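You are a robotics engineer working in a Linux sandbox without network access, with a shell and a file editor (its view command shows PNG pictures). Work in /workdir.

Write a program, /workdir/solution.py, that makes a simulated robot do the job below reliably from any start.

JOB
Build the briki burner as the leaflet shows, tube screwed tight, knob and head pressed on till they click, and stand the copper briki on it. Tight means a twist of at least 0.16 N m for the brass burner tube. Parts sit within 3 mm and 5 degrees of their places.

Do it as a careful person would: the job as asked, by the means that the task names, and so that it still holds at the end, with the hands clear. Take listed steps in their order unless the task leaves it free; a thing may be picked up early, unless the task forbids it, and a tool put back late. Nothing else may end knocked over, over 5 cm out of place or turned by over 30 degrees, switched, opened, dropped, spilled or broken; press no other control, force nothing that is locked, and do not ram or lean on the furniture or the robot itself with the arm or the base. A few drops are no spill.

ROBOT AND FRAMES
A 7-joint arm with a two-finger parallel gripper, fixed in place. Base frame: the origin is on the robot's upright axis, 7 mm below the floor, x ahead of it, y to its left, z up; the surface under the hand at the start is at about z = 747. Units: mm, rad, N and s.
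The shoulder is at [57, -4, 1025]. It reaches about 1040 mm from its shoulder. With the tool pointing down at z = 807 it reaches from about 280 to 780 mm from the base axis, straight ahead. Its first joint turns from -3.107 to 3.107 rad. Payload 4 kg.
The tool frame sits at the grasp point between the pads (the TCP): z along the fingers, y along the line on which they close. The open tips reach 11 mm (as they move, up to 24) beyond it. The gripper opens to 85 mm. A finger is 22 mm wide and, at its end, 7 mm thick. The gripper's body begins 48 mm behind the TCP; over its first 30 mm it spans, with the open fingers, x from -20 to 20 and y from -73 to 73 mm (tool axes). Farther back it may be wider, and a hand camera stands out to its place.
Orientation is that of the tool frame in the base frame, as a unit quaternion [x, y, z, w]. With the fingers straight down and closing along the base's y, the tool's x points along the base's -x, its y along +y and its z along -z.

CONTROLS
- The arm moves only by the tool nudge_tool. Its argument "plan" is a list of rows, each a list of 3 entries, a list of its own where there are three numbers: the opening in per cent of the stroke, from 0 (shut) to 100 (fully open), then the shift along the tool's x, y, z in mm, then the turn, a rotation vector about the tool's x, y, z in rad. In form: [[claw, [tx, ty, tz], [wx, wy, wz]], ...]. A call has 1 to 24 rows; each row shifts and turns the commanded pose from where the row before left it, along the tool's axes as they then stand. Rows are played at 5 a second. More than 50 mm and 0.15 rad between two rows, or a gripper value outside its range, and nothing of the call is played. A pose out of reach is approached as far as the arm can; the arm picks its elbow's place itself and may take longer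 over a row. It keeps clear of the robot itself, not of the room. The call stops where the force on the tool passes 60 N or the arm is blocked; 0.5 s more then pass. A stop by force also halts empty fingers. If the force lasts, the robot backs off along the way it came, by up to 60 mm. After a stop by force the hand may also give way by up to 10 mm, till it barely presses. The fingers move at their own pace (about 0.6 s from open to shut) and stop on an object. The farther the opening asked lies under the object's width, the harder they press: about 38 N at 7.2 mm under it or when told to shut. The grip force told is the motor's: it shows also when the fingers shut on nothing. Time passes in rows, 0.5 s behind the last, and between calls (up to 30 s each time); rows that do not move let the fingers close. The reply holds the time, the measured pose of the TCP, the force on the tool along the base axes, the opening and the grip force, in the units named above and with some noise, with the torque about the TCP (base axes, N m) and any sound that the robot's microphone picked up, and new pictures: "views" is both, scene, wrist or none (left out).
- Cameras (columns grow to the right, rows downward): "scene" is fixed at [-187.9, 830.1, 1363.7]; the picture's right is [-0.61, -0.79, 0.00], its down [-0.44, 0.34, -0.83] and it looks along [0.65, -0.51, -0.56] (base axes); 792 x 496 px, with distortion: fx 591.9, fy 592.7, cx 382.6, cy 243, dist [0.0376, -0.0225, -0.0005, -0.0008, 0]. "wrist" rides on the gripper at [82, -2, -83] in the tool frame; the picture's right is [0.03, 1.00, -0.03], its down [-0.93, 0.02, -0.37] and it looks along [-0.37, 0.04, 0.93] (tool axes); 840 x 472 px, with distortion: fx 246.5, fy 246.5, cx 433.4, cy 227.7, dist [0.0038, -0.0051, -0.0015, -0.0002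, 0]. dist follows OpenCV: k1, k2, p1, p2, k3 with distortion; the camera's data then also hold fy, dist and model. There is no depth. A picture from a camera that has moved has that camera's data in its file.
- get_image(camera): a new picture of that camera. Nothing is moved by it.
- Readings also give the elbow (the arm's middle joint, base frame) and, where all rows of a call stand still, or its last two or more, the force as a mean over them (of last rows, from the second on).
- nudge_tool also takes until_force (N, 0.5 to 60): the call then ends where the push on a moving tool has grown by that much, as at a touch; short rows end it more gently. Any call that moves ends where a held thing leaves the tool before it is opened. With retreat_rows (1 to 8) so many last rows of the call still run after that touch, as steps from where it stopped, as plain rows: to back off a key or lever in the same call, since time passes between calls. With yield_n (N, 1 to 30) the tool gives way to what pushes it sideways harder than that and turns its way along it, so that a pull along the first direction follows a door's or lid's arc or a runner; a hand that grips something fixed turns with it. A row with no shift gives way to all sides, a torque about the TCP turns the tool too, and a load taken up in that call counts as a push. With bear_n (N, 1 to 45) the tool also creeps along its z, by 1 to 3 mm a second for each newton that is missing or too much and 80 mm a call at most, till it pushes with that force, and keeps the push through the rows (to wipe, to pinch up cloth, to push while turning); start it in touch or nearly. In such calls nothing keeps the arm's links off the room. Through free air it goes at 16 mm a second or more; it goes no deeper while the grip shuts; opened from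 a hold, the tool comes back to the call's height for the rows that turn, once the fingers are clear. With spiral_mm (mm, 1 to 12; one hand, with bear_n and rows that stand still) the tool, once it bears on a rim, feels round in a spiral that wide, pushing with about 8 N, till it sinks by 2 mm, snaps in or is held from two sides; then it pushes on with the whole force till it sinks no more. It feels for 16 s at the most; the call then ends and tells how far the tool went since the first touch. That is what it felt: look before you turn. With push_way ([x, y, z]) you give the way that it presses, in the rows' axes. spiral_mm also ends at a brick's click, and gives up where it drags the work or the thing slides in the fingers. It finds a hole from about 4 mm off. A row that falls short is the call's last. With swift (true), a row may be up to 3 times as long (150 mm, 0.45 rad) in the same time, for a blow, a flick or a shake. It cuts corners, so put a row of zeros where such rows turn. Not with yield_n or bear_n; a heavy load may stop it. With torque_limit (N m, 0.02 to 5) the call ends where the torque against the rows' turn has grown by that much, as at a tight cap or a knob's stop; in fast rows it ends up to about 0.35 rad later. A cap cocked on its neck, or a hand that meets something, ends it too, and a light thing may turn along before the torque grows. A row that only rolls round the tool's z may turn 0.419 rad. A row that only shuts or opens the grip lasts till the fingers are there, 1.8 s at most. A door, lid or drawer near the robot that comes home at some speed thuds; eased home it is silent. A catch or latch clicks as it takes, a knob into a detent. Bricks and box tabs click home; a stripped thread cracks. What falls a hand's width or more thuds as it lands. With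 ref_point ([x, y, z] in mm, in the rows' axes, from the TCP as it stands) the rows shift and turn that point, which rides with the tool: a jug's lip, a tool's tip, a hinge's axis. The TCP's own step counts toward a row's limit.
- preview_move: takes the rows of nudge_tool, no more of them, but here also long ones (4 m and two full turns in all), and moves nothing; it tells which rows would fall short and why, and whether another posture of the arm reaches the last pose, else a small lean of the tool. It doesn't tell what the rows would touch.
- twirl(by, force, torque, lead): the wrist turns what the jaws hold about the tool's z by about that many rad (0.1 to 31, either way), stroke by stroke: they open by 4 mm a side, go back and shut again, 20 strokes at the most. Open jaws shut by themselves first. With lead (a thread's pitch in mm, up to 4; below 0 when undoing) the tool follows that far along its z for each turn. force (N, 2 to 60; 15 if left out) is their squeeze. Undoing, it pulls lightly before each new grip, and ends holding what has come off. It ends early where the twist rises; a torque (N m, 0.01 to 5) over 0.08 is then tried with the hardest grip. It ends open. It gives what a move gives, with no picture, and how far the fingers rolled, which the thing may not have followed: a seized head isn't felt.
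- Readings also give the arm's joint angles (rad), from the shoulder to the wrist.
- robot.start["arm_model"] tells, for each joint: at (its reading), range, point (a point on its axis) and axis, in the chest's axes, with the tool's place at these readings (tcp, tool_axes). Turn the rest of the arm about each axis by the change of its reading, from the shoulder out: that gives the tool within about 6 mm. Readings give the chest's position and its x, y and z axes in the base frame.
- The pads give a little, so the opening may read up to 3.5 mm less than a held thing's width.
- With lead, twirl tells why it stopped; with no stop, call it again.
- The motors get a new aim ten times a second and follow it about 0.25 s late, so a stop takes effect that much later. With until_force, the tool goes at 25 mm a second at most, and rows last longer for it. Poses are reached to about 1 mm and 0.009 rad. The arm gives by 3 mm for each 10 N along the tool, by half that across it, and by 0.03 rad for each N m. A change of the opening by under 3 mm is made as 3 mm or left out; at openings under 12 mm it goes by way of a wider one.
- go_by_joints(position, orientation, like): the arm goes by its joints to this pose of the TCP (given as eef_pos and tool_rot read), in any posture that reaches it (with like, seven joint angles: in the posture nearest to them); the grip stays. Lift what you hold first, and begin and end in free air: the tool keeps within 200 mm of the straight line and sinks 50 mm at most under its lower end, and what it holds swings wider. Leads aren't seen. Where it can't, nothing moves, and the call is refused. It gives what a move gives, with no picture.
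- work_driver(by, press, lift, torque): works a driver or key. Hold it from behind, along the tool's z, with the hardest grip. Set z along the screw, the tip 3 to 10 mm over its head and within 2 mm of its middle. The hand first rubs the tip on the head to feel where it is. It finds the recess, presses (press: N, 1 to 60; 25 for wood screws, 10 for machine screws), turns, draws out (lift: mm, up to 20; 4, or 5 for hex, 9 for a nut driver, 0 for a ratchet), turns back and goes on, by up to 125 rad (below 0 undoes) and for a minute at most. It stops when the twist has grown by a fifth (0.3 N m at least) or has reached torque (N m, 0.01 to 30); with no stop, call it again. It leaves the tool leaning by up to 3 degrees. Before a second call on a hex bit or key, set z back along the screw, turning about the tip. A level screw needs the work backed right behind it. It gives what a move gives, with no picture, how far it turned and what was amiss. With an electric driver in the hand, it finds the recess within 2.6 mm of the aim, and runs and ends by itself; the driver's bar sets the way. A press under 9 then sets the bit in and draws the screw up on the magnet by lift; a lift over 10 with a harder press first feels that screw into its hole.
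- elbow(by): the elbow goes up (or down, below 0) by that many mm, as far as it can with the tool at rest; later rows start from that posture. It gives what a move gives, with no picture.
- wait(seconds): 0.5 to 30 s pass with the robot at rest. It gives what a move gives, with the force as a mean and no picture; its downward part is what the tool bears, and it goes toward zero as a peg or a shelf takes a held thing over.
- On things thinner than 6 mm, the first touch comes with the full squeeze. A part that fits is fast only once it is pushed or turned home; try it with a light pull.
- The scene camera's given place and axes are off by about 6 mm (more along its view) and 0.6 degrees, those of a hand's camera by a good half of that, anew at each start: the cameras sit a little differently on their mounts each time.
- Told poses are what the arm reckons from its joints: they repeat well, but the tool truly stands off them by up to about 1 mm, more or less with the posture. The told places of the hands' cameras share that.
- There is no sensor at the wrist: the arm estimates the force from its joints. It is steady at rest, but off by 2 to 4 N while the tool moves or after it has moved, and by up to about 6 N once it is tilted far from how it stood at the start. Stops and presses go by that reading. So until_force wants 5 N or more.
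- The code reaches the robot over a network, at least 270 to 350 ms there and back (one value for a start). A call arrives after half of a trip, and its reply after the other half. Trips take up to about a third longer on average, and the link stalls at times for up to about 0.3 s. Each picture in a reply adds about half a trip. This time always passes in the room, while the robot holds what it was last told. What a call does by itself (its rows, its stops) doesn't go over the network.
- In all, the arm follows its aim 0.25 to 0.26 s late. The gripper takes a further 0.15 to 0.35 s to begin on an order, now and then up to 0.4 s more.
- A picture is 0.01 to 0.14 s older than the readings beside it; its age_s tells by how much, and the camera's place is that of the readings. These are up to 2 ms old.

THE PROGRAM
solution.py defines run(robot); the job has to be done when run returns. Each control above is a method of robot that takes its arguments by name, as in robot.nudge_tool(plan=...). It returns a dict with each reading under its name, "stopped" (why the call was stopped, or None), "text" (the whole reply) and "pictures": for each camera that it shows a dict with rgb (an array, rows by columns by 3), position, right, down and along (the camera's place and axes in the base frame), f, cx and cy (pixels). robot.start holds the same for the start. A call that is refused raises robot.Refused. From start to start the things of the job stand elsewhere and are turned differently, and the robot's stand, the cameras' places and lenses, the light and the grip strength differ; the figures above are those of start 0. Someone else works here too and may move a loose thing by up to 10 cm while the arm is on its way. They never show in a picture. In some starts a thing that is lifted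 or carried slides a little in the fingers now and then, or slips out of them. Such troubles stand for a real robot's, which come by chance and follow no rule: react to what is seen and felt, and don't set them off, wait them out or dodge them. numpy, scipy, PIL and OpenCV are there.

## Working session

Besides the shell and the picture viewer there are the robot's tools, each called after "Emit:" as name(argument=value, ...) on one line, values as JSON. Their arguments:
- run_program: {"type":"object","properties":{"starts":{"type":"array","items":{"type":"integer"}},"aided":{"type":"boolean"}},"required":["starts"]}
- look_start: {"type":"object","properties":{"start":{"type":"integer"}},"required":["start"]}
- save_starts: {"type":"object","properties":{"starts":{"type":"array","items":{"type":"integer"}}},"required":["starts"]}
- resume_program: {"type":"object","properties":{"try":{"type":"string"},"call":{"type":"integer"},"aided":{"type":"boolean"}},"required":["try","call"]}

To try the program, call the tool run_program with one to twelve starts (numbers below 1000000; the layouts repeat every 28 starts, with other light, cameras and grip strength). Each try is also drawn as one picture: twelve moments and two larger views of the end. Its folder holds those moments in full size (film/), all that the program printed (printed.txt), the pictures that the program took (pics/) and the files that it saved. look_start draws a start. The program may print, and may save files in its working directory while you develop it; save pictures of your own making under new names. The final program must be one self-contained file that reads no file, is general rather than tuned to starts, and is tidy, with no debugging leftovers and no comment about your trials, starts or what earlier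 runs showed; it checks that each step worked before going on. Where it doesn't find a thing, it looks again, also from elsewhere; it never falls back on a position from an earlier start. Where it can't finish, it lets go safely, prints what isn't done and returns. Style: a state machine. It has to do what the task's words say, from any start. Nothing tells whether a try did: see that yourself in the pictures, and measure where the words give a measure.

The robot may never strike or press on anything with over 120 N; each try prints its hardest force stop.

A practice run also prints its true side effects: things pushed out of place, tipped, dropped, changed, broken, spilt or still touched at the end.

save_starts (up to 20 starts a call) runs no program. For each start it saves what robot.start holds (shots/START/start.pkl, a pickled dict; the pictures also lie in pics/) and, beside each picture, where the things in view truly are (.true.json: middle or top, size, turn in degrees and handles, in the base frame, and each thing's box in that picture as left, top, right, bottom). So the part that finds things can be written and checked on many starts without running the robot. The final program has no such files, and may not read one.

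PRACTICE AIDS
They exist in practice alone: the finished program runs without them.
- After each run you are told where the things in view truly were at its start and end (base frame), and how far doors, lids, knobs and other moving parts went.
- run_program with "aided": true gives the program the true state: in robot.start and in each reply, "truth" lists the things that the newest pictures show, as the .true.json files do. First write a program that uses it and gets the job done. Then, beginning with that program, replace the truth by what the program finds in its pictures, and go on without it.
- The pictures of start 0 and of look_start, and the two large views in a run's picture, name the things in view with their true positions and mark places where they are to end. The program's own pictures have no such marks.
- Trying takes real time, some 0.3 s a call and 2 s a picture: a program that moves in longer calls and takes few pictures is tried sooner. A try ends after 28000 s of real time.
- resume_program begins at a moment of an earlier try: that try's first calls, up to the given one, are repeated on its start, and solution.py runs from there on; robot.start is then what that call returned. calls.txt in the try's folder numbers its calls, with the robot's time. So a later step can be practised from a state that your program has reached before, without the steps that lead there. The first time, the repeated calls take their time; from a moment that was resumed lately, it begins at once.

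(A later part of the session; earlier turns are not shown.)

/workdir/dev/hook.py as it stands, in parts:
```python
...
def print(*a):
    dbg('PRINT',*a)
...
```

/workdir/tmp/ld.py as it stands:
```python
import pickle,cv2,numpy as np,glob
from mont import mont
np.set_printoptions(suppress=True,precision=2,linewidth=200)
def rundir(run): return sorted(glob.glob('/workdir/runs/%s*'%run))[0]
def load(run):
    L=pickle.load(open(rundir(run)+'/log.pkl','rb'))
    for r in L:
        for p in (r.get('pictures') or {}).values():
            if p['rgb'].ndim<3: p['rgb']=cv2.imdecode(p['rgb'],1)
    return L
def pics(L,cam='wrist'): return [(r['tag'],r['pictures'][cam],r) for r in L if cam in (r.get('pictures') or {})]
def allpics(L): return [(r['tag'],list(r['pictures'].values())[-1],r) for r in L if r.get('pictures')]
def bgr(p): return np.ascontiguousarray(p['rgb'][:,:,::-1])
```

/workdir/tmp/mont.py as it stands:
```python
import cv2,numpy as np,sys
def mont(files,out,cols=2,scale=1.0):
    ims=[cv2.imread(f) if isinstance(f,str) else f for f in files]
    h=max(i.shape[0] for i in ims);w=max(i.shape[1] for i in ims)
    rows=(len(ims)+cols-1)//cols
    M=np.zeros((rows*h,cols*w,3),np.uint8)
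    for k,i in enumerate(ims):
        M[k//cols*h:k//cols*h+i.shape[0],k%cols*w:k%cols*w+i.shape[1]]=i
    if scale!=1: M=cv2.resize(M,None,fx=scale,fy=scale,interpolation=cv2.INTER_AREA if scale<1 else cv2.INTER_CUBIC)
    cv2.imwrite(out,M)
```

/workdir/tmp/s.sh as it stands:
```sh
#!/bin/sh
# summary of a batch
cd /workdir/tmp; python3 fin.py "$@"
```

Emit:
run_program(starts=[120,103,64,123,124,125,126,127,128,129,130,131], aided=true)

```text
start 120: the program ran to its end; ended at 625 s after 266 calls; force stops 0; side effects: none; picture: runs/043_start120/film.png
truly, at the start (base frame, mm): blue burner tank middle [424.0, 516.0, 768.0], turned 77.0 degrees; steel wind shield middle [313.0, 265.0, 742.0], turned -113.0 degrees; black pot support middle [413.0, 165.0, 785.0], turned -39.0 degrees; black pot support middle [438.0, 195.0, 785.0], turned -39.0 degrees; black pot support middle [462.0, 225.0, 785.0], turned -39.0 degrees; copper briki middle [662.0, 308.0, 784.0], turned 10.0 degrees; black valve knob middle [548.0, 375.0, 743.0], turned 130.0 degrees; brass burner tube middle [305.0, 426.0, 746.0], turned 47.0 degrees; brass burner head middle [357.0, 332.0, 743.0], turned 32.0 degrees; kitchen roll middle [646.0, 92.0, 849.0], turned -42.0 degrees; small parts block middle [450.0, 185.0, 746.0], turned -39.0 degrees
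truly, at the end (base frame, mm): blue burner tank middle [424.0, 515.0, 768.0], turned 64.0 degrees; steel wind shield middle [424.0, 516.0, 840.0], turned -110.0 degrees; black pot support middle [426.0, 477.0, 821.0], turned -86.0 degrees; black pot support middle [456.0, 537.0, 821.0], turned 34.0 degrees; black pot support middle [389.0, 532.0, 821.0], turned 153.0 degrees; copper briki middle [455.0, 537.0, 914.0], turned 35.0 degrees; black valve knob middle [465.0, 495.0, 789.0], turned 74.0 degrees; brass burner tube middle [424.0, 515.0, 819.0], turned 19.0 degrees; brass burner head middle [424.0, 515.0, 844.0], turned 35.0 degrees; briki burner leaflet middle [693.0, 592.0, 860.0], turned -42.0 degrees; blue trough lid middle [267.0, 602.0, 749.0], turned 59.0 degrees

start 103: the program ran to its end; ended at 697 s after 290 calls; force stops 0; side effects: none; picture: runs/043_start103/film.png
truly, at the start (base frame, mm): blue burner tank middle [422.0, 443.0, 776.0], turned -85.0 degrees; steel wind shield middle [418.0, 766.0, 749.0], turned 93.0 degrees; black pot support middle [548.0, 335.0, 793.0], turned -76.0 degrees; black pot support middle [586.0, 345.0, 793.0], turned -76.0 degrees; black pot support middle [624.0, 355.0, 793.0], turned -76.0 degrees; copper briki middle [604.0, 516.0, 792.0], turned -52.0 degrees; black valve knob middle [270.0, 516.0, 750.0], turned 77.0 degrees; brass burner tube middle [500.0, 617.0, 753.0], turned 49.0 degrees; brass burner head middle [348.0, 568.0, 750.0], turned -175.0 degrees; small parts block middle [590.0, 330.0, 754.0], turned -76.0 degrees
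truly, at the end (base frame, mm): blue burner tank middle [423.0, 442.0, 776.0], turned -100.0 degrees; steel wind shield middle [423.0, 442.0, 849.0], turned -53.0 degrees; black pot support middle [462.0, 435.0, 830.0], turned -10.0 degrees; black pot support middle [398.0, 412.0, 830.0], turned -130.0 degrees; black pot support middle [410.0, 479.0, 830.0], turned 110.0 degrees; copper briki middle [395.0, 411.0, 925.0], turned -128.0 degrees; black valve knob middle [377.0, 450.0, 798.0], turned 65.0 degrees; brass burner tube middle [423.0, 442.0, 828.0], turned -54.0 degrees; brass burner head middle [423.0, 442.0, 854.0], turned 159.0 degrees; small parts block middle [589.0, 330.0, 754.0], turned -76.0 degrees

start 64: the program ran to its end; ended at 754 s after 324 calls; force stops 0; side effects: none; picture: runs/043_start64/film.png
truly, at the start (base frame, mm): blue burner tank middle [424.0, 516.0, 768.0], turned 77.0 degrees; steel wind shield middle [313.0, 265.0, 742.0], turned -113.0 degrees; black pot support middle [413.0, 165.0, 785.0], turned -39.0 degrees; black pot support middle [438.0, 195.0, 785.0], turned -39.0 degrees; black pot support middle [462.0, 225.0, 785.0], turned -39.0 degrees; copper briki middle [662.0, 308.0, 784.0], turned 10.0 degrees; black valve knob middle [548.0, 375.0, 743.0], turned 130.0 degrees; brass burner tube middle [305.0, 426.0, 746.0], turned 47.0 degrees; brass burner head middle [357.0, 332.0, 743.0], turned 32.0 degrees; small parts block middle [450.0, 185.0, 746.0], turned -39.0 degrees; kitchen roll middle [646.0, 92.0, 849.0], turned -42.0 degrees
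truly, at the end (base frame, mm): blue burner tank middle [423.0, 515.0, 768.0], turned 63.0 degrees; steel wind shield middle [423.0, 516.0, 840.0], turned -112.0 degrees; black pot support middle [425.0, 476.0, 821.0], turned -87.0 degrees; black pot support middle [455.0, 536.0, 821.0], turned 33.0 degrees; black pot support middle [389.0, 532.0, 821.0], turned 153.0 degrees; copper briki middle [455.0, 539.0, 914.0], turned 37.0 degrees; brass burner tube middle [423.0, 515.0, 819.0], turned -147.0 degrees; brass burner head middle [423.0, 515.0, 845.0], turned -6.0 degrees; briki burner leaflet middle [693.0, 592.0, 860.0], turned -42.0 degrees; blue trough lid middle [267.0, 602.0, 749.0], turned 59.0 degrees

start 123: the program ran to its end; ended at 606 s after 238 calls; force stops 0; side effects: none; picture: runs/043_start123/film.png
truly, at the start (base frame, mm): blue burner tank middle [643.0, 294.0, 768.0], turned -53.0 degrees; steel wind shield middle [524.0, 490.0, 741.0], turned -157.0 degrees; black pot support middle [622.0, 28.0, 785.0], turned -77.0 degrees; black pot support middle [661.0, 37.0, 785.0], turned -77.0 degrees; black pot support middle [700.0, 46.0, 785.0], turned -77.0 degrees; copper briki middle [793.0, 89.0, 784.0], turned 132.0 degrees; black valve knob middle [549.0, 234.0, 742.0], turned 22.0 degrees; brass burner tube middle [836.0, 218.0, 745.0], turned 134.0 degrees; brass burner head middle [574.0, 181.0, 742.0], turned -44.0 degrees; small parts block middle [665.0, 21.0, 746.0], turned -77.0 degrees
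truly, at the end (base frame, mm): blue burner tank middle [643.0, 294.0, 768.0], turned -53.0 degrees; steel wind shield middle [644.0, 294.0, 842.0], turned -151.0 degrees; black pot support middle [675.0, 318.0, 822.0], turned 37.0 degrees; black pot support middle [648.0, 254.0, 822.0], turned -83.0 degrees; black pot support middle [606.0, 309.0, 823.0], turned 157.0 degrees; copper briki middle [648.0, 253.0, 919.0], turned -85.0 degrees; black valve knob middle [605.0, 265.0, 790.0], turned -23.0 degrees; brass burner tube middle [643.0, 294.0, 821.0], turned 162.0 degrees

start 124: the program ran to its end; ended at 673 s after 274 calls; force stops 0; side effects: none; picture: runs/043_start124/film.png
truly, at the start (base frame, mm): blue burner tank middle [563.0, 319.0, 769.0], turned 47.0 degrees; steel wind shield middle [455.0, 488.0, 742.0], turned 5.0 degrees; black pot support middle [727.0, 218.0, 786.0], turned -133.0 degrees; black pot support middle [755.0, 191.0, 786.0], turned -133.0 degrees; black pot support middle [784.0, 164.0, 786.0], turned -133.0 degrees; copper briki middle [641.0, 97.0, 785.0], turned 22.0 degrees; black valve knob middle [460.0, 390.0, 744.0], turned -66.0 degrees; brass burner tube middle [246.0, 453.0, 746.0], turned -62.0 degrees; brass burner head middle [362.0, 426.0, 744.0], turned -13.0 degrees; brass thumb nut middle [91.0, 566.0, 743.0], turned -50.0 degrees; brass thumb nut middle [49.0, 602.0, 743.0], turned -29.0 degrees; batter trough middle [237.0, 700.0, 758.0], turned 42.0 degrees; blue trough lid middle [361.0, 596.0, 749.0], turned 43.0 degrees; batter sieve middle [303.0, 651.0, 745.0], turned 39.0 degrees; brass nozzle middle [36.0, 730.0, 765.0], turned -48.0 degrees; brass nozzle middle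 [15.0, 754.0, 765.0], turned -48.0 degrees
truly, at the end (base frame, mm): blue burner tank middle [563.0, 319.0, 769.0], turned 47.0 degrees; steel wind shield middle [562.0, 319.0, 842.0], turned -85.0 degrees; black pot support middle [554.0, 281.0, 822.0], turned -103.0 degrees; black pot support middle [534.0, 346.0, 822.0], turned 137.0 degrees; black pot support middle [601.0, 330.0, 823.0], turned 17.0 degrees; copper briki middle [601.0, 332.0, 918.0], turned 18.0 degrees; black valve knob middle [597.0, 287.0, 791.0], turned -34.0 degrees; brass burner tube middle [563.0, 319.0, 821.0], turned 110.0 degrees; brass burner head middle [563.0, 319.0, 846.0], turned -42.0 degrees; briki burner leaflet middle [750.0, 569.0, 857.0], turned -31.0 degrees

start 125: the program ran to its end; ended at 687 s after 260 calls; force stops 0; side effects: none; picture: runs/043_start125/film.png
truly, at the start (base frame, mm): blue burner tank middle [463.0, 256.0, 768.0], turned -79.0 degrees; steel wind shield middle [638.0, 350.0, 740.0], turned -30.0 degrees; black pot support middle [749.0, 160.0, 786.0], turned -99.0 degrees; black pot support middle [789.0, 153.0, 786.0], turned -99.0 degrees; black pot support middle [830.0, 146.0, 786.0], turned -99.0 degrees; copper briki middle [588.0, 144.0, 785.0], turned -145.0 degrees; black valve knob middle [484.0, 429.0, 741.0], turned -111.0 degrees; brass burner tube middle [298.0, 441.0, 744.0], turned 156.0 degrees; brass burner head middle [558.0, 473.0, 741.0], turned 89.0 degrees; brass thumb nut middle [161.0, 543.0, 740.0], turned -77.0 degrees; blue trough lid middle [378.0, 626.0, 746.0], turned 35.0 degrees; batter sieve middle [304.0, 665.0, 741.0], turned 39.0 degrees; batter trough middle [251.0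, 716.0, 756.0], turned 39.0 degrees; brass thumb nut middle [61.0, 684.0, 740.0], turned -65.0 degrees
truly, at the end (base frame, mm): blue burner tank middle [462.0, 256.0, 768.0], turned -79.0 degrees; steel wind shield middle [462.0, 257.0, 844.0], turned -65.0 degrees; black pot support middle [503.0, 264.0, 824.0], turned 11.0 degrees; black pot support middle [449.0, 217.0, 824.0], turned -109.0 degrees; black pot support middle [435.0, 287.0, 824.0], turned 131.0 degrees; copper briki middle [448.0, 216.0, 924.0], turned -108.0 degrees; black valve knob middle [414.0, 247.0, 791.0], turned -124.0 degrees; brass burner tube middle [462.0, 256.0, 822.0], turned 80.0 degrees; brass burner head middle [462.0, 256.0, 849.0], turned 69.0 degrees

start 126: the program ran to its end; ended at 665 s after 253 calls; force stops 0; side effects: none; picture: runs/043_start126/film.png
truly, at the start (base frame, mm): blue burner tank middle [403.0, 376.0, 773.0], turned 90.0 degrees; steel wind shield middle [423.0, 553.0, 747.0], turned -71.0 degrees; black pot support middle [755.0, 244.0, 790.0], turned 88.0 degrees; black pot support middle [717.0, 246.0, 790.0], turned 88.0 degrees; black pot support middle [679.0, 247.0, 790.0], turned 88.0 degrees; copper briki middle [613.0, 340.0, 789.0], turned -140.0 degrees; black valve knob middle [260.0, 409.0, 748.0], turned -45.0 degrees; brass burner tube middle [471.0, 229.0, 751.0], turned -105.0 degrees; brass burner head middle [366.0, 228.0, 748.0], turned -103.0 degrees; blue trough lid middle [256.0, 614.0, 754.0], turned 7.0 degrees; brass thumb nut middle [33.0, 578.0, 749.0], turned -30.0 degrees; batter sieve middle [142.0, 677.0, 751.0], turned 52.0 degrees; batter trough middle [92.0, 727.0, 763.0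], turned 51.0 degrees
truly, at the end (base frame, mm): blue burner tank middle [401.0, 372.0, 773.0], turned 72.0 degrees; steel wind shield middle [402.0, 373.0, 844.0], turned -134.0 degrees; black pot support middle [409.0, 335.0, 825.0], turned -78.0 degrees; black pot support middle [365.0, 384.0, 825.0], turned 162.0 degrees; black pot support middle [429.0, 398.0, 825.0], turned 42.0 degrees; copper briki middle [430.0, 399.0, 918.0], turned 43.0 degrees; black valve knob middle [445.0, 359.0, 794.0], turned -94.0 degrees; brass burner tube middle [401.0, 372.0, 824.0], turned -93.0 degrees; brass burner head middle [401.0, 372.0, 849.0], turned -92.0 degrees

start 127: the program ran to its end; ended at 654 s after 246 calls; force stops 0; side effects: none; picture: runs/043_start127/film.png
truly, at the start (base frame, mm): blue burner tank middle [517.0, 441.0, 769.0], turned 98.0 degrees; steel wind shield middle [442.0, 584.0, 741.0], turned -141.0 degrees; black pot support middle [559.0, 150.0, 787.0], turned -25.0 degrees; black pot support middle [576.0, 187.0, 787.0], turned -25.0 degrees; black pot support middle [593.0, 224.0, 787.0], turned -25.0 degrees; copper briki middle [720.0, 296.0, 786.0], turned 55.0 degrees; black valve knob middle [413.0, 296.0, 743.0], turned 156.0 degrees; brass burner tube middle [356.0, 464.0, 745.0], turned 30.0 degrees; brass burner head middle [621.0, 327.0, 743.0], turned -150.0 degrees; small parts block middle [591.0, 180.0, 746.0], turned -25.0 degrees
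truly, at the end (base frame, mm): blue burner tank middle [517.0, 441.0, 769.0], turned 98.0 degrees; steel wind shield middle [517.0, 441.0, 845.0], turned -75.0 degrees; black pot support middle [532.0, 478.0, 825.0], turned 68.0 degrees; black pot support middle [476.0, 434.0, 825.0], turned -172.0 degrees; copper briki middle [534.0, 478.0, 924.0], turned 67.0 degrees; black valve knob middle [565.0, 448.0, 792.0], turned 148.0 degrees; brass burner tube middle [517.0, 441.0, 823.0], turned 6.0 degrees; brass burner head middle [517.0, 441.0, 850.0], turned 142.0 degrees

start 128: the program ran to its end; ended at 859 s after 323 calls; force stops 0; side effects: none; picture: runs/043_start128/film.png
truly, at the start (base frame, mm): blue burner tank middle [532.0, 347.0, 770.0], turned 8.0 degrees; steel wind shield middle [496.0, 624.0, 743.0], turned 24.0 degrees; black pot support middle [609.0, 157.0, 788.0], turned -18.0 degrees; black pot support middle [621.0, 195.0, 788.0], turned -18.0 degrees; black pot support middle [633.0, 232.0, 788.0], turned -18.0 degrees; copper briki middle [670.0, 446.0, 787.0], turned 126.0 degrees; black valve knob middle [399.0, 624.0, 745.0], turned -143.0 degrees; brass burner tube middle [453.0, 553.0, 747.0], turned 86.0 degrees; brass burner head middle [355.0, 430.0, 745.0], turned 120.0 degrees; blue trough lid middle [303.0, 597.0, 750.0], turned 54.0 degrees; brass thumb nut middle [119.0, 557.0, 744.0], turned -49.0 degrees; batter sieve middle [285.0, 689.0, 746.0], turned 49.0 degrees; batter trough middle [223.0, 730.0, 759.0], turned 49.0 degrees; brass thumb nut middle [33.0, 644.0, 744.0], turned -7.0 degrees
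truly, at the end (base frame, mm): blue burner tank middle [533.0, 347.0, 770.0], turned 5.0 degrees; steel wind shield middle [533.0, 347.0, 844.0], turned 1.0 degrees; black pot support middle [609.0, 157.0, 788.0], turned -18.0 degrees; black pot support middle [621.0, 195.0, 788.0], turned -18.0 degrees; black pot support middle [633.0, 232.0, 788.0], turned -18.0 degrees; copper briki middle [670.0, 446.0, 787.0], turned 126.0 degrees; black valve knob middle [537.0, 300.0, 792.0], turned 103.0 degrees; brass burner tube middle [533.0, 347.0, 823.0], turned 98.0 degrees; brass burner head middle [560.0, 431.0, 751.0], turned -65.0 degrees; brass thumb nut middle [119.0, 557.0, 744.0], turned -49.0 degrees; brass thumb nut middle [33.0, 644.0, 744.0], turned -7.0 degrees; brass nozzle middle [19.0, 734.0, 766.0], turned -40.0 degrees; batter trough middle [223.0, 730.0, 759.0], turned 49.0 degrees; blue trough lid middle [303.0, 597.0, 750.0], turned 54.0 degrees; brass nozzle middle [-4.0, 755.0, 766.0], turned -40.0 degrees; batter sieve middle [285.0, 689.0, 746.0], turned 49.0 degrees

start 129: the program ran to its end; ended at 592 s after 231 calls; force stops 0; side effects: none; picture: runs/043_start129/film.png
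truly, at the start (base frame, mm): blue burner tank middle [557.0, 324.0, 783.0], turned -48.0 degrees; steel wind shield middle [366.0, 391.0, 755.0], turned -169.0 degrees; black pot support middle [672.0, 135.0, 801.0], turned -32.0 degrees; black pot support middle [693.0, 170.0, 801.0], turned -32.0 degrees; black pot support middle [715.0, 205.0, 801.0], turned -32.0 degrees; copper briki middle [809.0, 285.0, 800.0], turned -19.0 degrees; black valve knob middle [558.0, 561.0, 757.0], turned 148.0 degrees; brass burner tube middle [461.0, 477.0, 760.0], turned -44.0 degrees; brass burner head middle [533.0, 179.0, 757.0], turned -109.0 degrees; brass thumb nut middle [158.0, 590.0, 755.0], turned -57.0 degrees; brass thumb nut middle [108.0, 602.0, 755.0], turned -31.0 degrees; blue trough lid middle [387.0, 584.0, 762.0], turned 38.0 degrees; brass nozzle middle [88.0, 724.0, 778.0], turned -45.0 degrees; batter trough middle [289.0, 708.0, 772.0], turned 45.0 degrees; batter sieve middle [348.0, 664.0, 758.0], turned 45.0 degrees; brass nozzle middle [65.0, 747.0, 778.0], turned -45.0 degrees
truly, at the end (base frame, mm): blue burner tank middle [556.0, 322.0, 783.0], turned -49.0 degrees; steel wind shield middle [557.0, 323.0, 860.0], turned 171.0 degrees; black pot support middle [564.0, 282.0, 840.0], turned -79.0 degrees; black pot support middle [587.0, 349.0, 840.0], turned 41.0 degrees; black pot support middle [517.0, 336.0, 840.0], turned 161.0 degrees; copper briki middle [566.0, 282.0, 940.0], turned -78.0 degrees; black valve knob middle [519.0, 290.0, 806.0], turned 143.0 degrees; brass burner tube middle [556.0, 322.0, 838.0], turned -3.0 degrees; brass burner head middle [556.0, 322.0, 865.0], turned -128.0 degrees; small parts block middle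 [707.0, 162.0, 760.0], turned -32.0 degrees

start 130: the program ran to its end; ended at 633 s after 241 calls; force stops 0; side effects: none; picture: runs/043_start130/film.png
truly, at the start (base frame, mm): blue burner tank middle [483.0, 467.0, 775.0], turned 143.0 degrees; steel wind shield middle [367.0, 320.0, 745.0], turned -164.0 degrees; black pot support middle [424.0, 225.0, 794.0], turned -36.0 degrees; black pot support middle [449.0, 260.0, 794.0], turned -36.0 degrees; black pot support middle [475.0, 295.0, 794.0], turned -36.0 degrees; copper briki middle [611.0, 335.0, 793.0], turned -12.0 degrees; black valve knob middle [349.0, 549.0, 747.0], turned 4.0 degrees; brass burner tube middle [307.0, 424.0, 750.0], turned -100.0 degrees; brass burner head middle [227.0, 490.0, 747.0], turned 164.0 degrees; brass thumb nut middle [-57.0, 563.0, 746.0], turned -17.0 degrees; blue trough lid middle [196.0, 676.0, 751.0], turned 50.0 degrees; batter sieve middle [115.0, 696.0, 747.0], turned 49.0 degrees; batter trough middle [45.0, 732.0, 759.0], turned 49.0 degrees
truly, at the end (base frame, mm): blue burner tank middle [483.0, 468.0, 775.0], turned 143.0 degrees; steel wind shield middle [484.0, 468.0, 855.0], turned 128.0 degrees; black pot support middle [467.0, 507.0, 834.0], turned 113.0 degrees; black pot support middle [526.0, 462.0, 834.0], turned -7.0 degrees; black pot support middle [457.0, 433.0, 834.0], turned -127.0 degrees; copper briki middle [466.0, 508.0, 939.0], turned 112.0 degrees; black valve knob middle [514.0, 509.0, 799.0], turned 12.0 degrees; brass burner tube middle [483.0, 468.0, 832.0], turned -12.0 degrees; brass burner head middle [483.0, 468.0, 860.0], turned 141.0 degrees; briki burner leaflet middle [564.0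, 688.0, 862.0], turned -50.0 degrees; small parts block middle [463.0, 250.0, 751.0], turned -36.0 degrees

start 131: the program ran to its end; ended at 747 s after 371 calls; force stops 0; side effects: none; picture: runs/043_start131/film.png
truly, at the start (base frame, mm): blue burner tank middle [422.0, 443.0, 776.0], turned -85.0 degrees; steel wind shield middle [418.0, 766.0, 749.0], turned 93.0 degrees; black pot support middle [548.0, 335.0, 793.0], turned -76.0 degrees; black pot support middle [586.0, 345.0, 793.0], turned -76.0 degrees; black pot support middle [624.0, 355.0, 793.0], turned -76.0 degrees; copper briki middle [604.0, 516.0, 792.0], turned -52.0 degrees; black valve knob middle [270.0, 516.0, 750.0], turned 77.0 degrees; brass burner tube middle [500.0, 617.0, 753.0], turned 49.0 degrees; brass burner head middle [348.0, 568.0, 750.0], turned -175.0 degrees; small parts block middle [590.0, 330.0, 754.0], turned -76.0 degrees; green coffee pack middle [561.0, -142.0, 760.0], turned -48.0 degrees
truly, at the end (base frame, mm): blue burner tank middle [422.0, 443.0, 776.0], turned -85.0 degrees; steel wind shield middle [422.0, 444.0, 849.0], turned 97.0 degrees; black pot support middle [399.0, 476.0, 830.0], turned 125.0 degrees; black pot support middle [462.0, 447.0, 830.0], turned 5.0 degrees; black pot support middle [405.0, 408.0, 830.0], turned -115.0 degrees; copper briki middle [403.0, 407.0, 925.0], turned -116.0 degrees; black valve knob middle [375.0, 440.0, 798.0], turned 81.0 degrees; small parts block middle [590.0, 330.0, 754.0], turned -76.0 degrees
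```

```bash
cd /workdir; tmp/s.sh 043; cat > tmp/tw.py <<'E'
from ld import *
import glob,os,sys
for d in sorted(glob.glob('/workdir/runs/%s*'%sys.argv[1])):
    L=pickle.load(open(d+'/log.pkl','rb'));ys=[t['yaw'] for r in L for t in (r.get('truth') or []) if t['name'].endswith('tank')]
    print(d[-3:],'tank turned',(ys[-1]-ys[0]+180)%360-180 if ys else '',[(round(r['fingers rolled'],2),str(r['stopped'])[:9]) for r in L if r.get('name')=='twirl'],[r['wrist_torque'][2] for r in L if r['tag'].startswith('wrench')][3:])
E
cd tmp; python3 tw.py 043
```

```text
043_start103 L19 t696 F41 snaps2 ref4 briki off3.1 yaw2 tilt0 dz 0 0 -1 -1 0,-1,-1 -0
     1 tube: turned by 22 rad, to a twist of 0.28 N m
043_start120 L8 t625 F21 snaps2 ref1 briki off1.7 yaw1 tilt0 dz 0 1 -0 0 -1,-1,-1 0
     1 tube: turned by 21 rad, to a twist of 0.26 N m
043_start123 L11 t606 F18 snaps2 ref0 briki off1.4 yaw-2 tilt0 dz 1 1 -1 -0 -0,-0,-0 -1
043_start124 L12 t673 F38 snaps2 ref0 briki off0.8 yaw1 tilt0 dz 0 1 -0 0 -1,-1,0 0
     1 shield: it is no longer where it was seen
043_start125 L13 t687 F39 snaps2 ref1 briki off1.0 yaw1 tilt0 dz 1 1 -0 -0 0,0,0 -0
043_start126 L14 t665 F23 snaps2 ref0 briki off0.2 yaw1 tilt0 dz 1 2 1 0 -0,-0,-0 0
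     1 tube: turned by 25 rad, to a twist of 0.35 N m
043_start127 L15 t654 F16 snaps2 ref1 briki off2.0 yaw-1 tilt0 dz 0 0 -1 -0 -0,-0,-0 -1
043_start128 L16 t859 F29 snaps1 ref36 briki off174.0 yaw151 tilt0 dz 1 1 0 -112 -37,-37,-37 -133
     1 heard: thud
     1 head: it slipped out of the fingers
     2 head: there is no way to take it
     5 head: it is no longer where it was seen
     1 Not done: head, support 1, support 2, support 3, briki.
043_start129 L17 t592 F14 snaps2 ref0 briki off2.0 yaw1 tilt0 dz 0 1 -0 -0 0,-1,-1 -0
043_start130 L18 t633 F17 snaps2 ref1 briki off1.4 yaw-1 tilt0 dz 1 1 1 1 0,0,0 0
     1 support 2: the tank is no longer where it was seen
043_start131 L19 t747 F39 snaps2 ref76 briki off1.3 yaw-1 tilt0 dz 0 0 -1 -1 -1,0,0 -0
     1 tube: there is no clear way for the hand
043_start64 L8 t754 F34 snaps2 ref0 briki off0.3 yaw4 tilt0 dz 0 1 -0 0 0,-1,-1 -1
     1 tube: it slipped out of the fingers
     1 tube: turned by 21 rad, to a twist of 0.27 N m
     1 head: the fingers did not close on it
103 tank turned -15.0 [(15.88, 'None'), (6.3, 'the twist'), (0.45, 'None')] [0.04, 0.14, 0.12, 0.13, 0.24, 0.26, 0.23, 0.21, 0.25, 0.33, 0.41]
120 tank turned -13.0 [(15.53, 'None'), (5.17, 'the twist'), (0.45, 'None')] [-0.09, 0.13, 0.17, 0.26]
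123 tank turned 0.0 [(15.53, 'None'), (5.17, 'the twist'), (0.04, 'the twist')] []
124 tank turned 0.0 [(15.88, 'None'), (11.73, 'the twist'), (0.04, 'the twist')] []
125 tank turned 0.0 [(16.41, 'None'), (9.65, 'the twist'), (0.04, 'the twist')] []
126 tank turned -18.0 [(16.06, 'None'), (8.76, 'the twist'), (0.45, 'None')] [0.01, 0.39, 0.66]
127 tank turned 0.0 [(15.88, 'None'), (11.73, 'the twist'), (0.04, 'the twist')] []
128 tank turned -3.0 [(15.88, 'None'), (11.45, 'the twist'), (0.04, 'the twist')] []
129 tank turned -1.0 [(15.71, 'None'), (5.62, 'the twist'), (0.04, 'the twist')] []
130 tank turned 0.0 [(15.71, 'None'), (12.57, 'the twist'), (0.02, 'the twist')] []
131 tank turned 0.0 [(15.88, 'None'), (6.3, 'the twist'), (0.26, 'the twist')] []
t64 tank turned -14.0 [(15.53, 'None'), (5.17, 'the twist'), (0.45, 'None')] [0.14, 0.3, 0.37, 0.39, 0.46]
```

```bash
cd /workdir; cp -r src keep/src043; awk '/STATE choose head/{f=1} f' runs/043_start128/out.txt | cut -c1-190 | awk '!(/REFUSED/ && p){print} {p=/REFUSED/}' | head -120
```

```text
STATE choose head
grasp seats 0.01 0.00
STATE approach head
  #121 grip<approach  t471 [529.6, 344.8, 907.7] F [-0.2, 0.6, -0.7] w 52.4 q3 0.01
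  #122 swing<travel<approach  t473 [354.2, 430.5, 871.9] F [-0.2, 1.0, -0.7] w 52.4 q3 -0.01
sight head [-0.44 -0.81  0.    0.  ] q 0.96 in 0.96 shown 1.00 ERR [-0.5 -0.2 -0.5] 0.0 tilt 0
  #123 go<move<approach  t475 [354.4, 429.8, 808.0] F [-0.8, 2.3, 0.2] w 52.4 q3 -0.02
sight head [-0.26 -0.01  0.    0.  ] q 0.99 in 0.97 shown 1.00 ERR [-0.8 -0.2 -0.5] 0.0 tilt 0
STATE pick head
  #124 go<move<pick  t477 [354.2, 429.9, 797.1] F [-2.1, 0.5, -0.9] w 52.4 q3 -0.02
  #125 go<feel<pick {'until_force': 10} t480 [354.3, 429.7, 762.4] F [-0.6, 0.6, -0.8] w 52.4 q3 -0.02
  #126 grip<pick  t482 [354.7, 430.0, 763.3] F [-1.7, 0.4, -0.5] w 33.2 q3 -0.02
  #127 go<move<rise  t484 [354.0, 429.8, 807.6] F [-1.5, 0.8, -0.7] w 33.2 q3 -0.02
STATE carry head
  #128 go<move<travel  t486 [354.2, 429.7, 887.8] F [-0.2, 2.0, -0.4] w 33.2 q3 -0.03
  #129 swing<travel<carry  t487 [354.3, 429.9, 887.8] F [-0.2, 2.1, 0.2] w 0.0 q3 -0.03
      | heard: thud
      | stopped: the held thing left the tool; the commanded pose is now the measured one
PRINT head: it slipped out of the fingers
STATE recover head
  #130 grip<recover  t488 [354.2, 429.9, 887.8] F [-0.3, 2.1, 0.2] w 0.0 q3 -0.03
  #131 go<move<rise  t490 [354.4, 429.7, 938.4] F [-1.3, -0.1, 0.1] w 0.0 q3 -0.04
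STATE find head
  #132 go<move<travel  t492 [325.5, 386.6, 906.1] F [-1.8, 1.3, -0.9] w 0.0 q3 -0.03
spot head [([550.0, 431.0, 751.0], 82, 0.34), ([567.0, 431.0, 751.0], 82, 0.29), ([563.0, 424.0, 751.0], 82, 0.23)] ERR [-1.1 -0.4  0.8] 0.0 tilt 79
  #133 swing<travel<look_at  t498 [561.9, 433.0, 937.9] F [-0.6, 1.0, -0.7] w 0.0 q3 -0.04
spot head [([563.0, 431.0, 735.0], 0, 0.43), ([550.0, 431.0, 751.0], 82, 0.41), ([549.0, 433.0, 751.0], 82, 0.26)] ERR [ 3.3 -0.1 -6.5] 0.0 tilt 79
  #134 swing<travel<look_at  t509 [566.2, 429.7, 933.6] F [-2.3, 0.3, -1.7] w 0.0 q3 0.03
spot head [([550.0, 431.0, 751.0], 82, 0.42), ([563.0, 431.0, 735.0], 0, 0.35), ([549.0, 433.0, 751.0], 82, 0.22)] ERR [-0.8 -0.   0.8] 0.0 tilt 79
STATE choose head
grasp seats inf None
grasp stands inf None
grasp beds inf None
PRINT head: there is no way to take it
STATE recover head
  #135 go<move<rise  t516 [566.1, 430.0, 983.3] F [-0.8, 0.8, -1.0] w 0.0 q3 0.03
STATE find head
  #136 swing<travel<look_at  t520 [523.1, 396.9, 909.7] F [-1.8, 1.6, 0.7] w 0.0 q3 -0.02
spot head [([562.0, 432.0, 754.0], 180, 0.24), ([549.0, 432.0, 751.0], 82, 0.22)] ERR [ 1.9  0.9 -6.5] 0.0 tilt 79
  #137 swing<travel<look_at  t527 [560.6, 434.3, 926.0] F [-1.1, 1.1, 0.4] w 0.0 q3 -0.05
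spot head [([549.0, 431.0, 751.0], 82, 0.26), ([549.0, 432.0, 751.0], 82, 0.26), ([549.0, 434.0, 751.0], 82, 0.24)] ERR [-1.4  0.3  0.8] 0.0 tilt 79
  #138 swing<travel<look_at  t539 [565.2, 429.9, 937.2] F [-1.1, 0.6, -0.9] w 0.0 q3 0.02
spot head [([550.0, 431.0, 751.0], 82, 0.34), ([550.0, 432.0, 751.0], 82, 0.27), ([549.0, 434.0, 751.0], 82, 0.25)] ERR [-0.5 -0.1  0.8] 0.0 tilt 79
  #139 swing<travel<look_at  t549 [479.7, 359.6, 1033.6] F [-2.7, 0.4, 0.9] w 0.0 q3 -0.04
spot head [([550.0, 430.0, 751.0], 82, 0.33), ([549.0, 432.0, 751.0], 82, 0.25), ([549.0, 434.0, 751.0], 82, 0.25)] ERR [-0.5 -0.1  0.8] 0.0 tilt 79
STATE choose head
grasp seats inf None
grasp stands inf None
grasp beds inf None
PRINT head: there is no way to take it
STATE recover head
  #140 go<move<rise  t556 [479.5, 359.6, 1034.9] F [-2.8, 1.4, 1.9] w 0.0 q3 -0.03
STATE find head
STATE survey head
  #141 go<move<survey  t557 [479.5, 359.3, 1065.0] F [-3.1, 1.0, -1.1] w 0.0 q3 -0.04
  #142 swing<survey<survey  t559 [360.2, 358.6, 1073.2] F [-2.8, 2.6, -0.3] w 0.0 q3 -0.06
  #143 swing<survey<survey  t562 [494.4, 175.0, 1072.8] F [-0.1, 0.7, 0.8] w 0.0 q3 -0.01
  #144 swing<survey<survey  t564 [624.4, 251.7, 1061.0] F [-1.4, 1.6, -0.4] w 0.0 q3 -0.02
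  #145 swing<survey<survey  t567 [473.2, 459.2, 1061.2] F [-1.6, 1.6, -0.6] w 0.0 q3 -0.03
  #146 swing<survey<survey  t570 [251.0, 587.3, 1061.5] F [0.3, 0.5, 0.4] w 0.0 q3 -0.03
  #147 swing<survey<survey  t572 [156.6, 457.1, 1073.3] F [-1.6, 0.7, 0.1] w 0.0 q3 -0.01
STATE take_stock head
spot drum (array([532.94, 347.15, 735.06]), np.float64(0.23755080608004978))
tank [0.5  0.24 0.   0.  ] q 1.00 n 103 shown 0.57 ERR [0.4 0.4 0. ] 0.4 tilt 0
tank [ 0.44  0.27  0.   -0.01] q 1.00 n 104 shown 0.57 ERR [0.4 0.4 0. ] 0.4 tilt 0
spot block [([637.0, 190.0, 735.0], 0, 0.63), ([637.0, 190.0, 735.0], 0, 0.63), ([637.0, 190.0, 735.0], 0, 0.63)] 
slots [0.89 0.9  0.94]
spot briki [([695.0, 413.0, 735.0], 0, 0.71), ([695.0, 413.0, 735.0], 0, 0.46)] ERR [ 1.1  0.6 -0.2] 0.2 tilt 0
spot head [([121.0, 555.0, 754.0], 180, 0.4), ([551.0, 431.0, 751.0], 82, 0.32), ([551.0, 431.0, 751.0], 82, 0.32)] ERR [-439.4  124.2   -6.5] 0.0 tilt 79
STATE choose head
grasp seats inf None
grasp stands inf None
grasp beds 2.56 2.88
STATE approach head
  #148 grip<approach  t596 [157.6, 457.6, 1073.5] F [-1.5, 1.1, -0.8] w 49.6 q3 -0.01
  #149 swing<travel<approach  t600 [123.2, 557.1, 873.4] F [0.1, 1.5, -0.9] w 49.6 q3 -0.00
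sight head [-0.14  2.64  0.    0.  ] q 0.42 in 0.28 shown 1.00 ERR [-439.5  126.8   -6.5] 0.0 tilt 79
PRINT head: it is no longer where it was seen
STATE recover head
  #150 go<move<rise  t602 [123.7, 556.7, 923.7] F [-1.2, 0.2, 0.9] w 49.6 q3 -0.00
STATE find head
  #151 swing<travel<look_at  t606 [114.4, 502.8, 898.8] F [-1.6, 1.3, 0.4] w 49.6 q3 0.00
spot head [([40.0, 648.0, 751.0], 82, 0.36), ([40.0, 649.0, 751.0], 82, 0.36), ([27.0, 637.0, 751.0], 82, 0.35)] ERR [-523.2  208.6    0.8] 0.0 tilt 79
  #152 swing<travel<look_at  t614 [32.7, 636.7, 937.5] F [-0.2, 0.4, 0.2] w 49.6 q3 -0.04
spot head [([120.0, 546.0, 751.0], 82, 0.27), ([38.0, 649.0, 751.0], 82, 0.26), ([33.0, 641.0, 754.0], 180, 0.24)] ERR [-442.4  124.3    0.8] 0.0 tilt 79
  #153 swing<travel<look_at  t626 [118.9, 559.2, 937.4] F [-2.5, 1.1, 0.7] w 49.6 q3 0.01
spot head [([121.0, 556.0, 754.0], 180, 0.26), ([113.0, 561.0, 751.0], 82, 0.26), ([35.0, 642.0, 754.0], 180, 0.25)] ERR [-439.2  124.9   -6.5] 0.0 tilt 79
  #154 swing<travel<look_at  t635 [108.7, 445.5, 1022.8] F [-1.2, 1.3, 1.7] w 49.6 q3 -0.07
spot head [([120.0, 555.0, 754.0], 180, 0.26), ([39.0, 637.0, 751.0], 82, 0.26), ([39.0, 649.0, 751.0], 82, 0.24)] ERR [-439.8  124.1   -6.5] 0.0 tilt 79
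STATE choose head
grasp seats inf None
grasp stands inf None
grasp beds 3.16 2.88
STATE approach head
  #155 grip<approach  t646 [108.8, 445.7, 1022.5] F [-1.2, 1.4, 1.6] w 49.6 q3 -0.07
  #156 swing<travel<approach  t650 [121.3, 558.5, 872.6] F [0.2, 0.9, 0.0] w 49.6 q3 0.01
sight head [-1.03  3.23  0.    0.  ] q 0.38 in 0.76 shown 1.00 ERR [-440.9  127.3   -6.5] 0.0 tilt 79
PRINT head: it is no longer where it was seen
STATE recover head
  #157 go<move<rise  t653 [121.2, 558.8, 923.9] F [-0.6, 0.4, -0.8] w 49.6 q3 0.00
STATE find head
  #158 swing<travel<look_at  t657 [114.5, 503.3, 898.4] F [-1.8, 0.4, 0.1] w 49.6 q3 -0.01
spot head [([39.0, 649.0, 751.0], 82, 0.39), ([40.0, 649.0, 751.0], 82, 0.38), ([39.0, 649.0, 751.0], 82, 0.37)] ERR [-523.1  208.7    0.8] 0.0 tilt 79
  #159 swing<travel<look_at  t664 [33.3, 637.1, 936.8] F [-1.9, 1.3, -1.4] w 49.6 q3 -0.06
spot head [([38.0, 636.0, 751.0], 82, 0.26), ([39.0, 636.0, 751.0], 82, 0.25), ([33.0, 641.0, 754.0], 180, 0.24)] ERR [-525.2  213.6    0.8] 0.0 tilt 79
  #160 swing<travel<look_at  t676 [35.9, 649.1, 937.6] F [0.9, 0.1, 0.4] w 49.6 q3 0.03
spot head [([112.0, 556.0, 751.0], 82, 0.27), ([128.0, 552.0, 751.0], 82, 0.27), ([128.0, 556.0, 751.0], 82, 0.26)] ERR [-440.1  129.3    0.8] 0.0 tilt 79
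  #161 swing<travel<look_at  t686 [110.4, 452.7, 1033.8] F [-1.3, 0.4, 0.2] w 49.6 q3 -0.04
spot head [([127.0, 556.0, 751.0], 82, 0.28), ([128.0, 557.0, 751.0], 82, 0.27), ([118.0, 558.0, 754.0], 180, 0.27)] ERR [-441.1  128.9    0.8] 0.0 tilt 79
STATE choose head
grasp seats inf None
grasp stands 1.49 1.18
STATE approach head
  #162 grip<approach  t694 [110.3, 452.6, 1033.7] F [-1.4, 0.2, 0.1] w 52.4 q3 -0.04
  #163 swing<travel<approach  t698 [111.6, 564.0, 875.1] F [-2.0, 0.4, 0.5] w 52.4 q3 0.02
sight head [-0.3  -0.1   0.   -0.04] q 0.35 in 0.70 shown 1.00 ERR [-447.5  127.5    0.8] 0.0 tilt 79
PRINT head: it is no longer where it was seen
STATE recover head
  #164 go<move<rise  t700 [111.3, 563.5, 925.8] F [-1.4, 0.9, -1.7] w 52.4 q3 0.01
STATE find head
```

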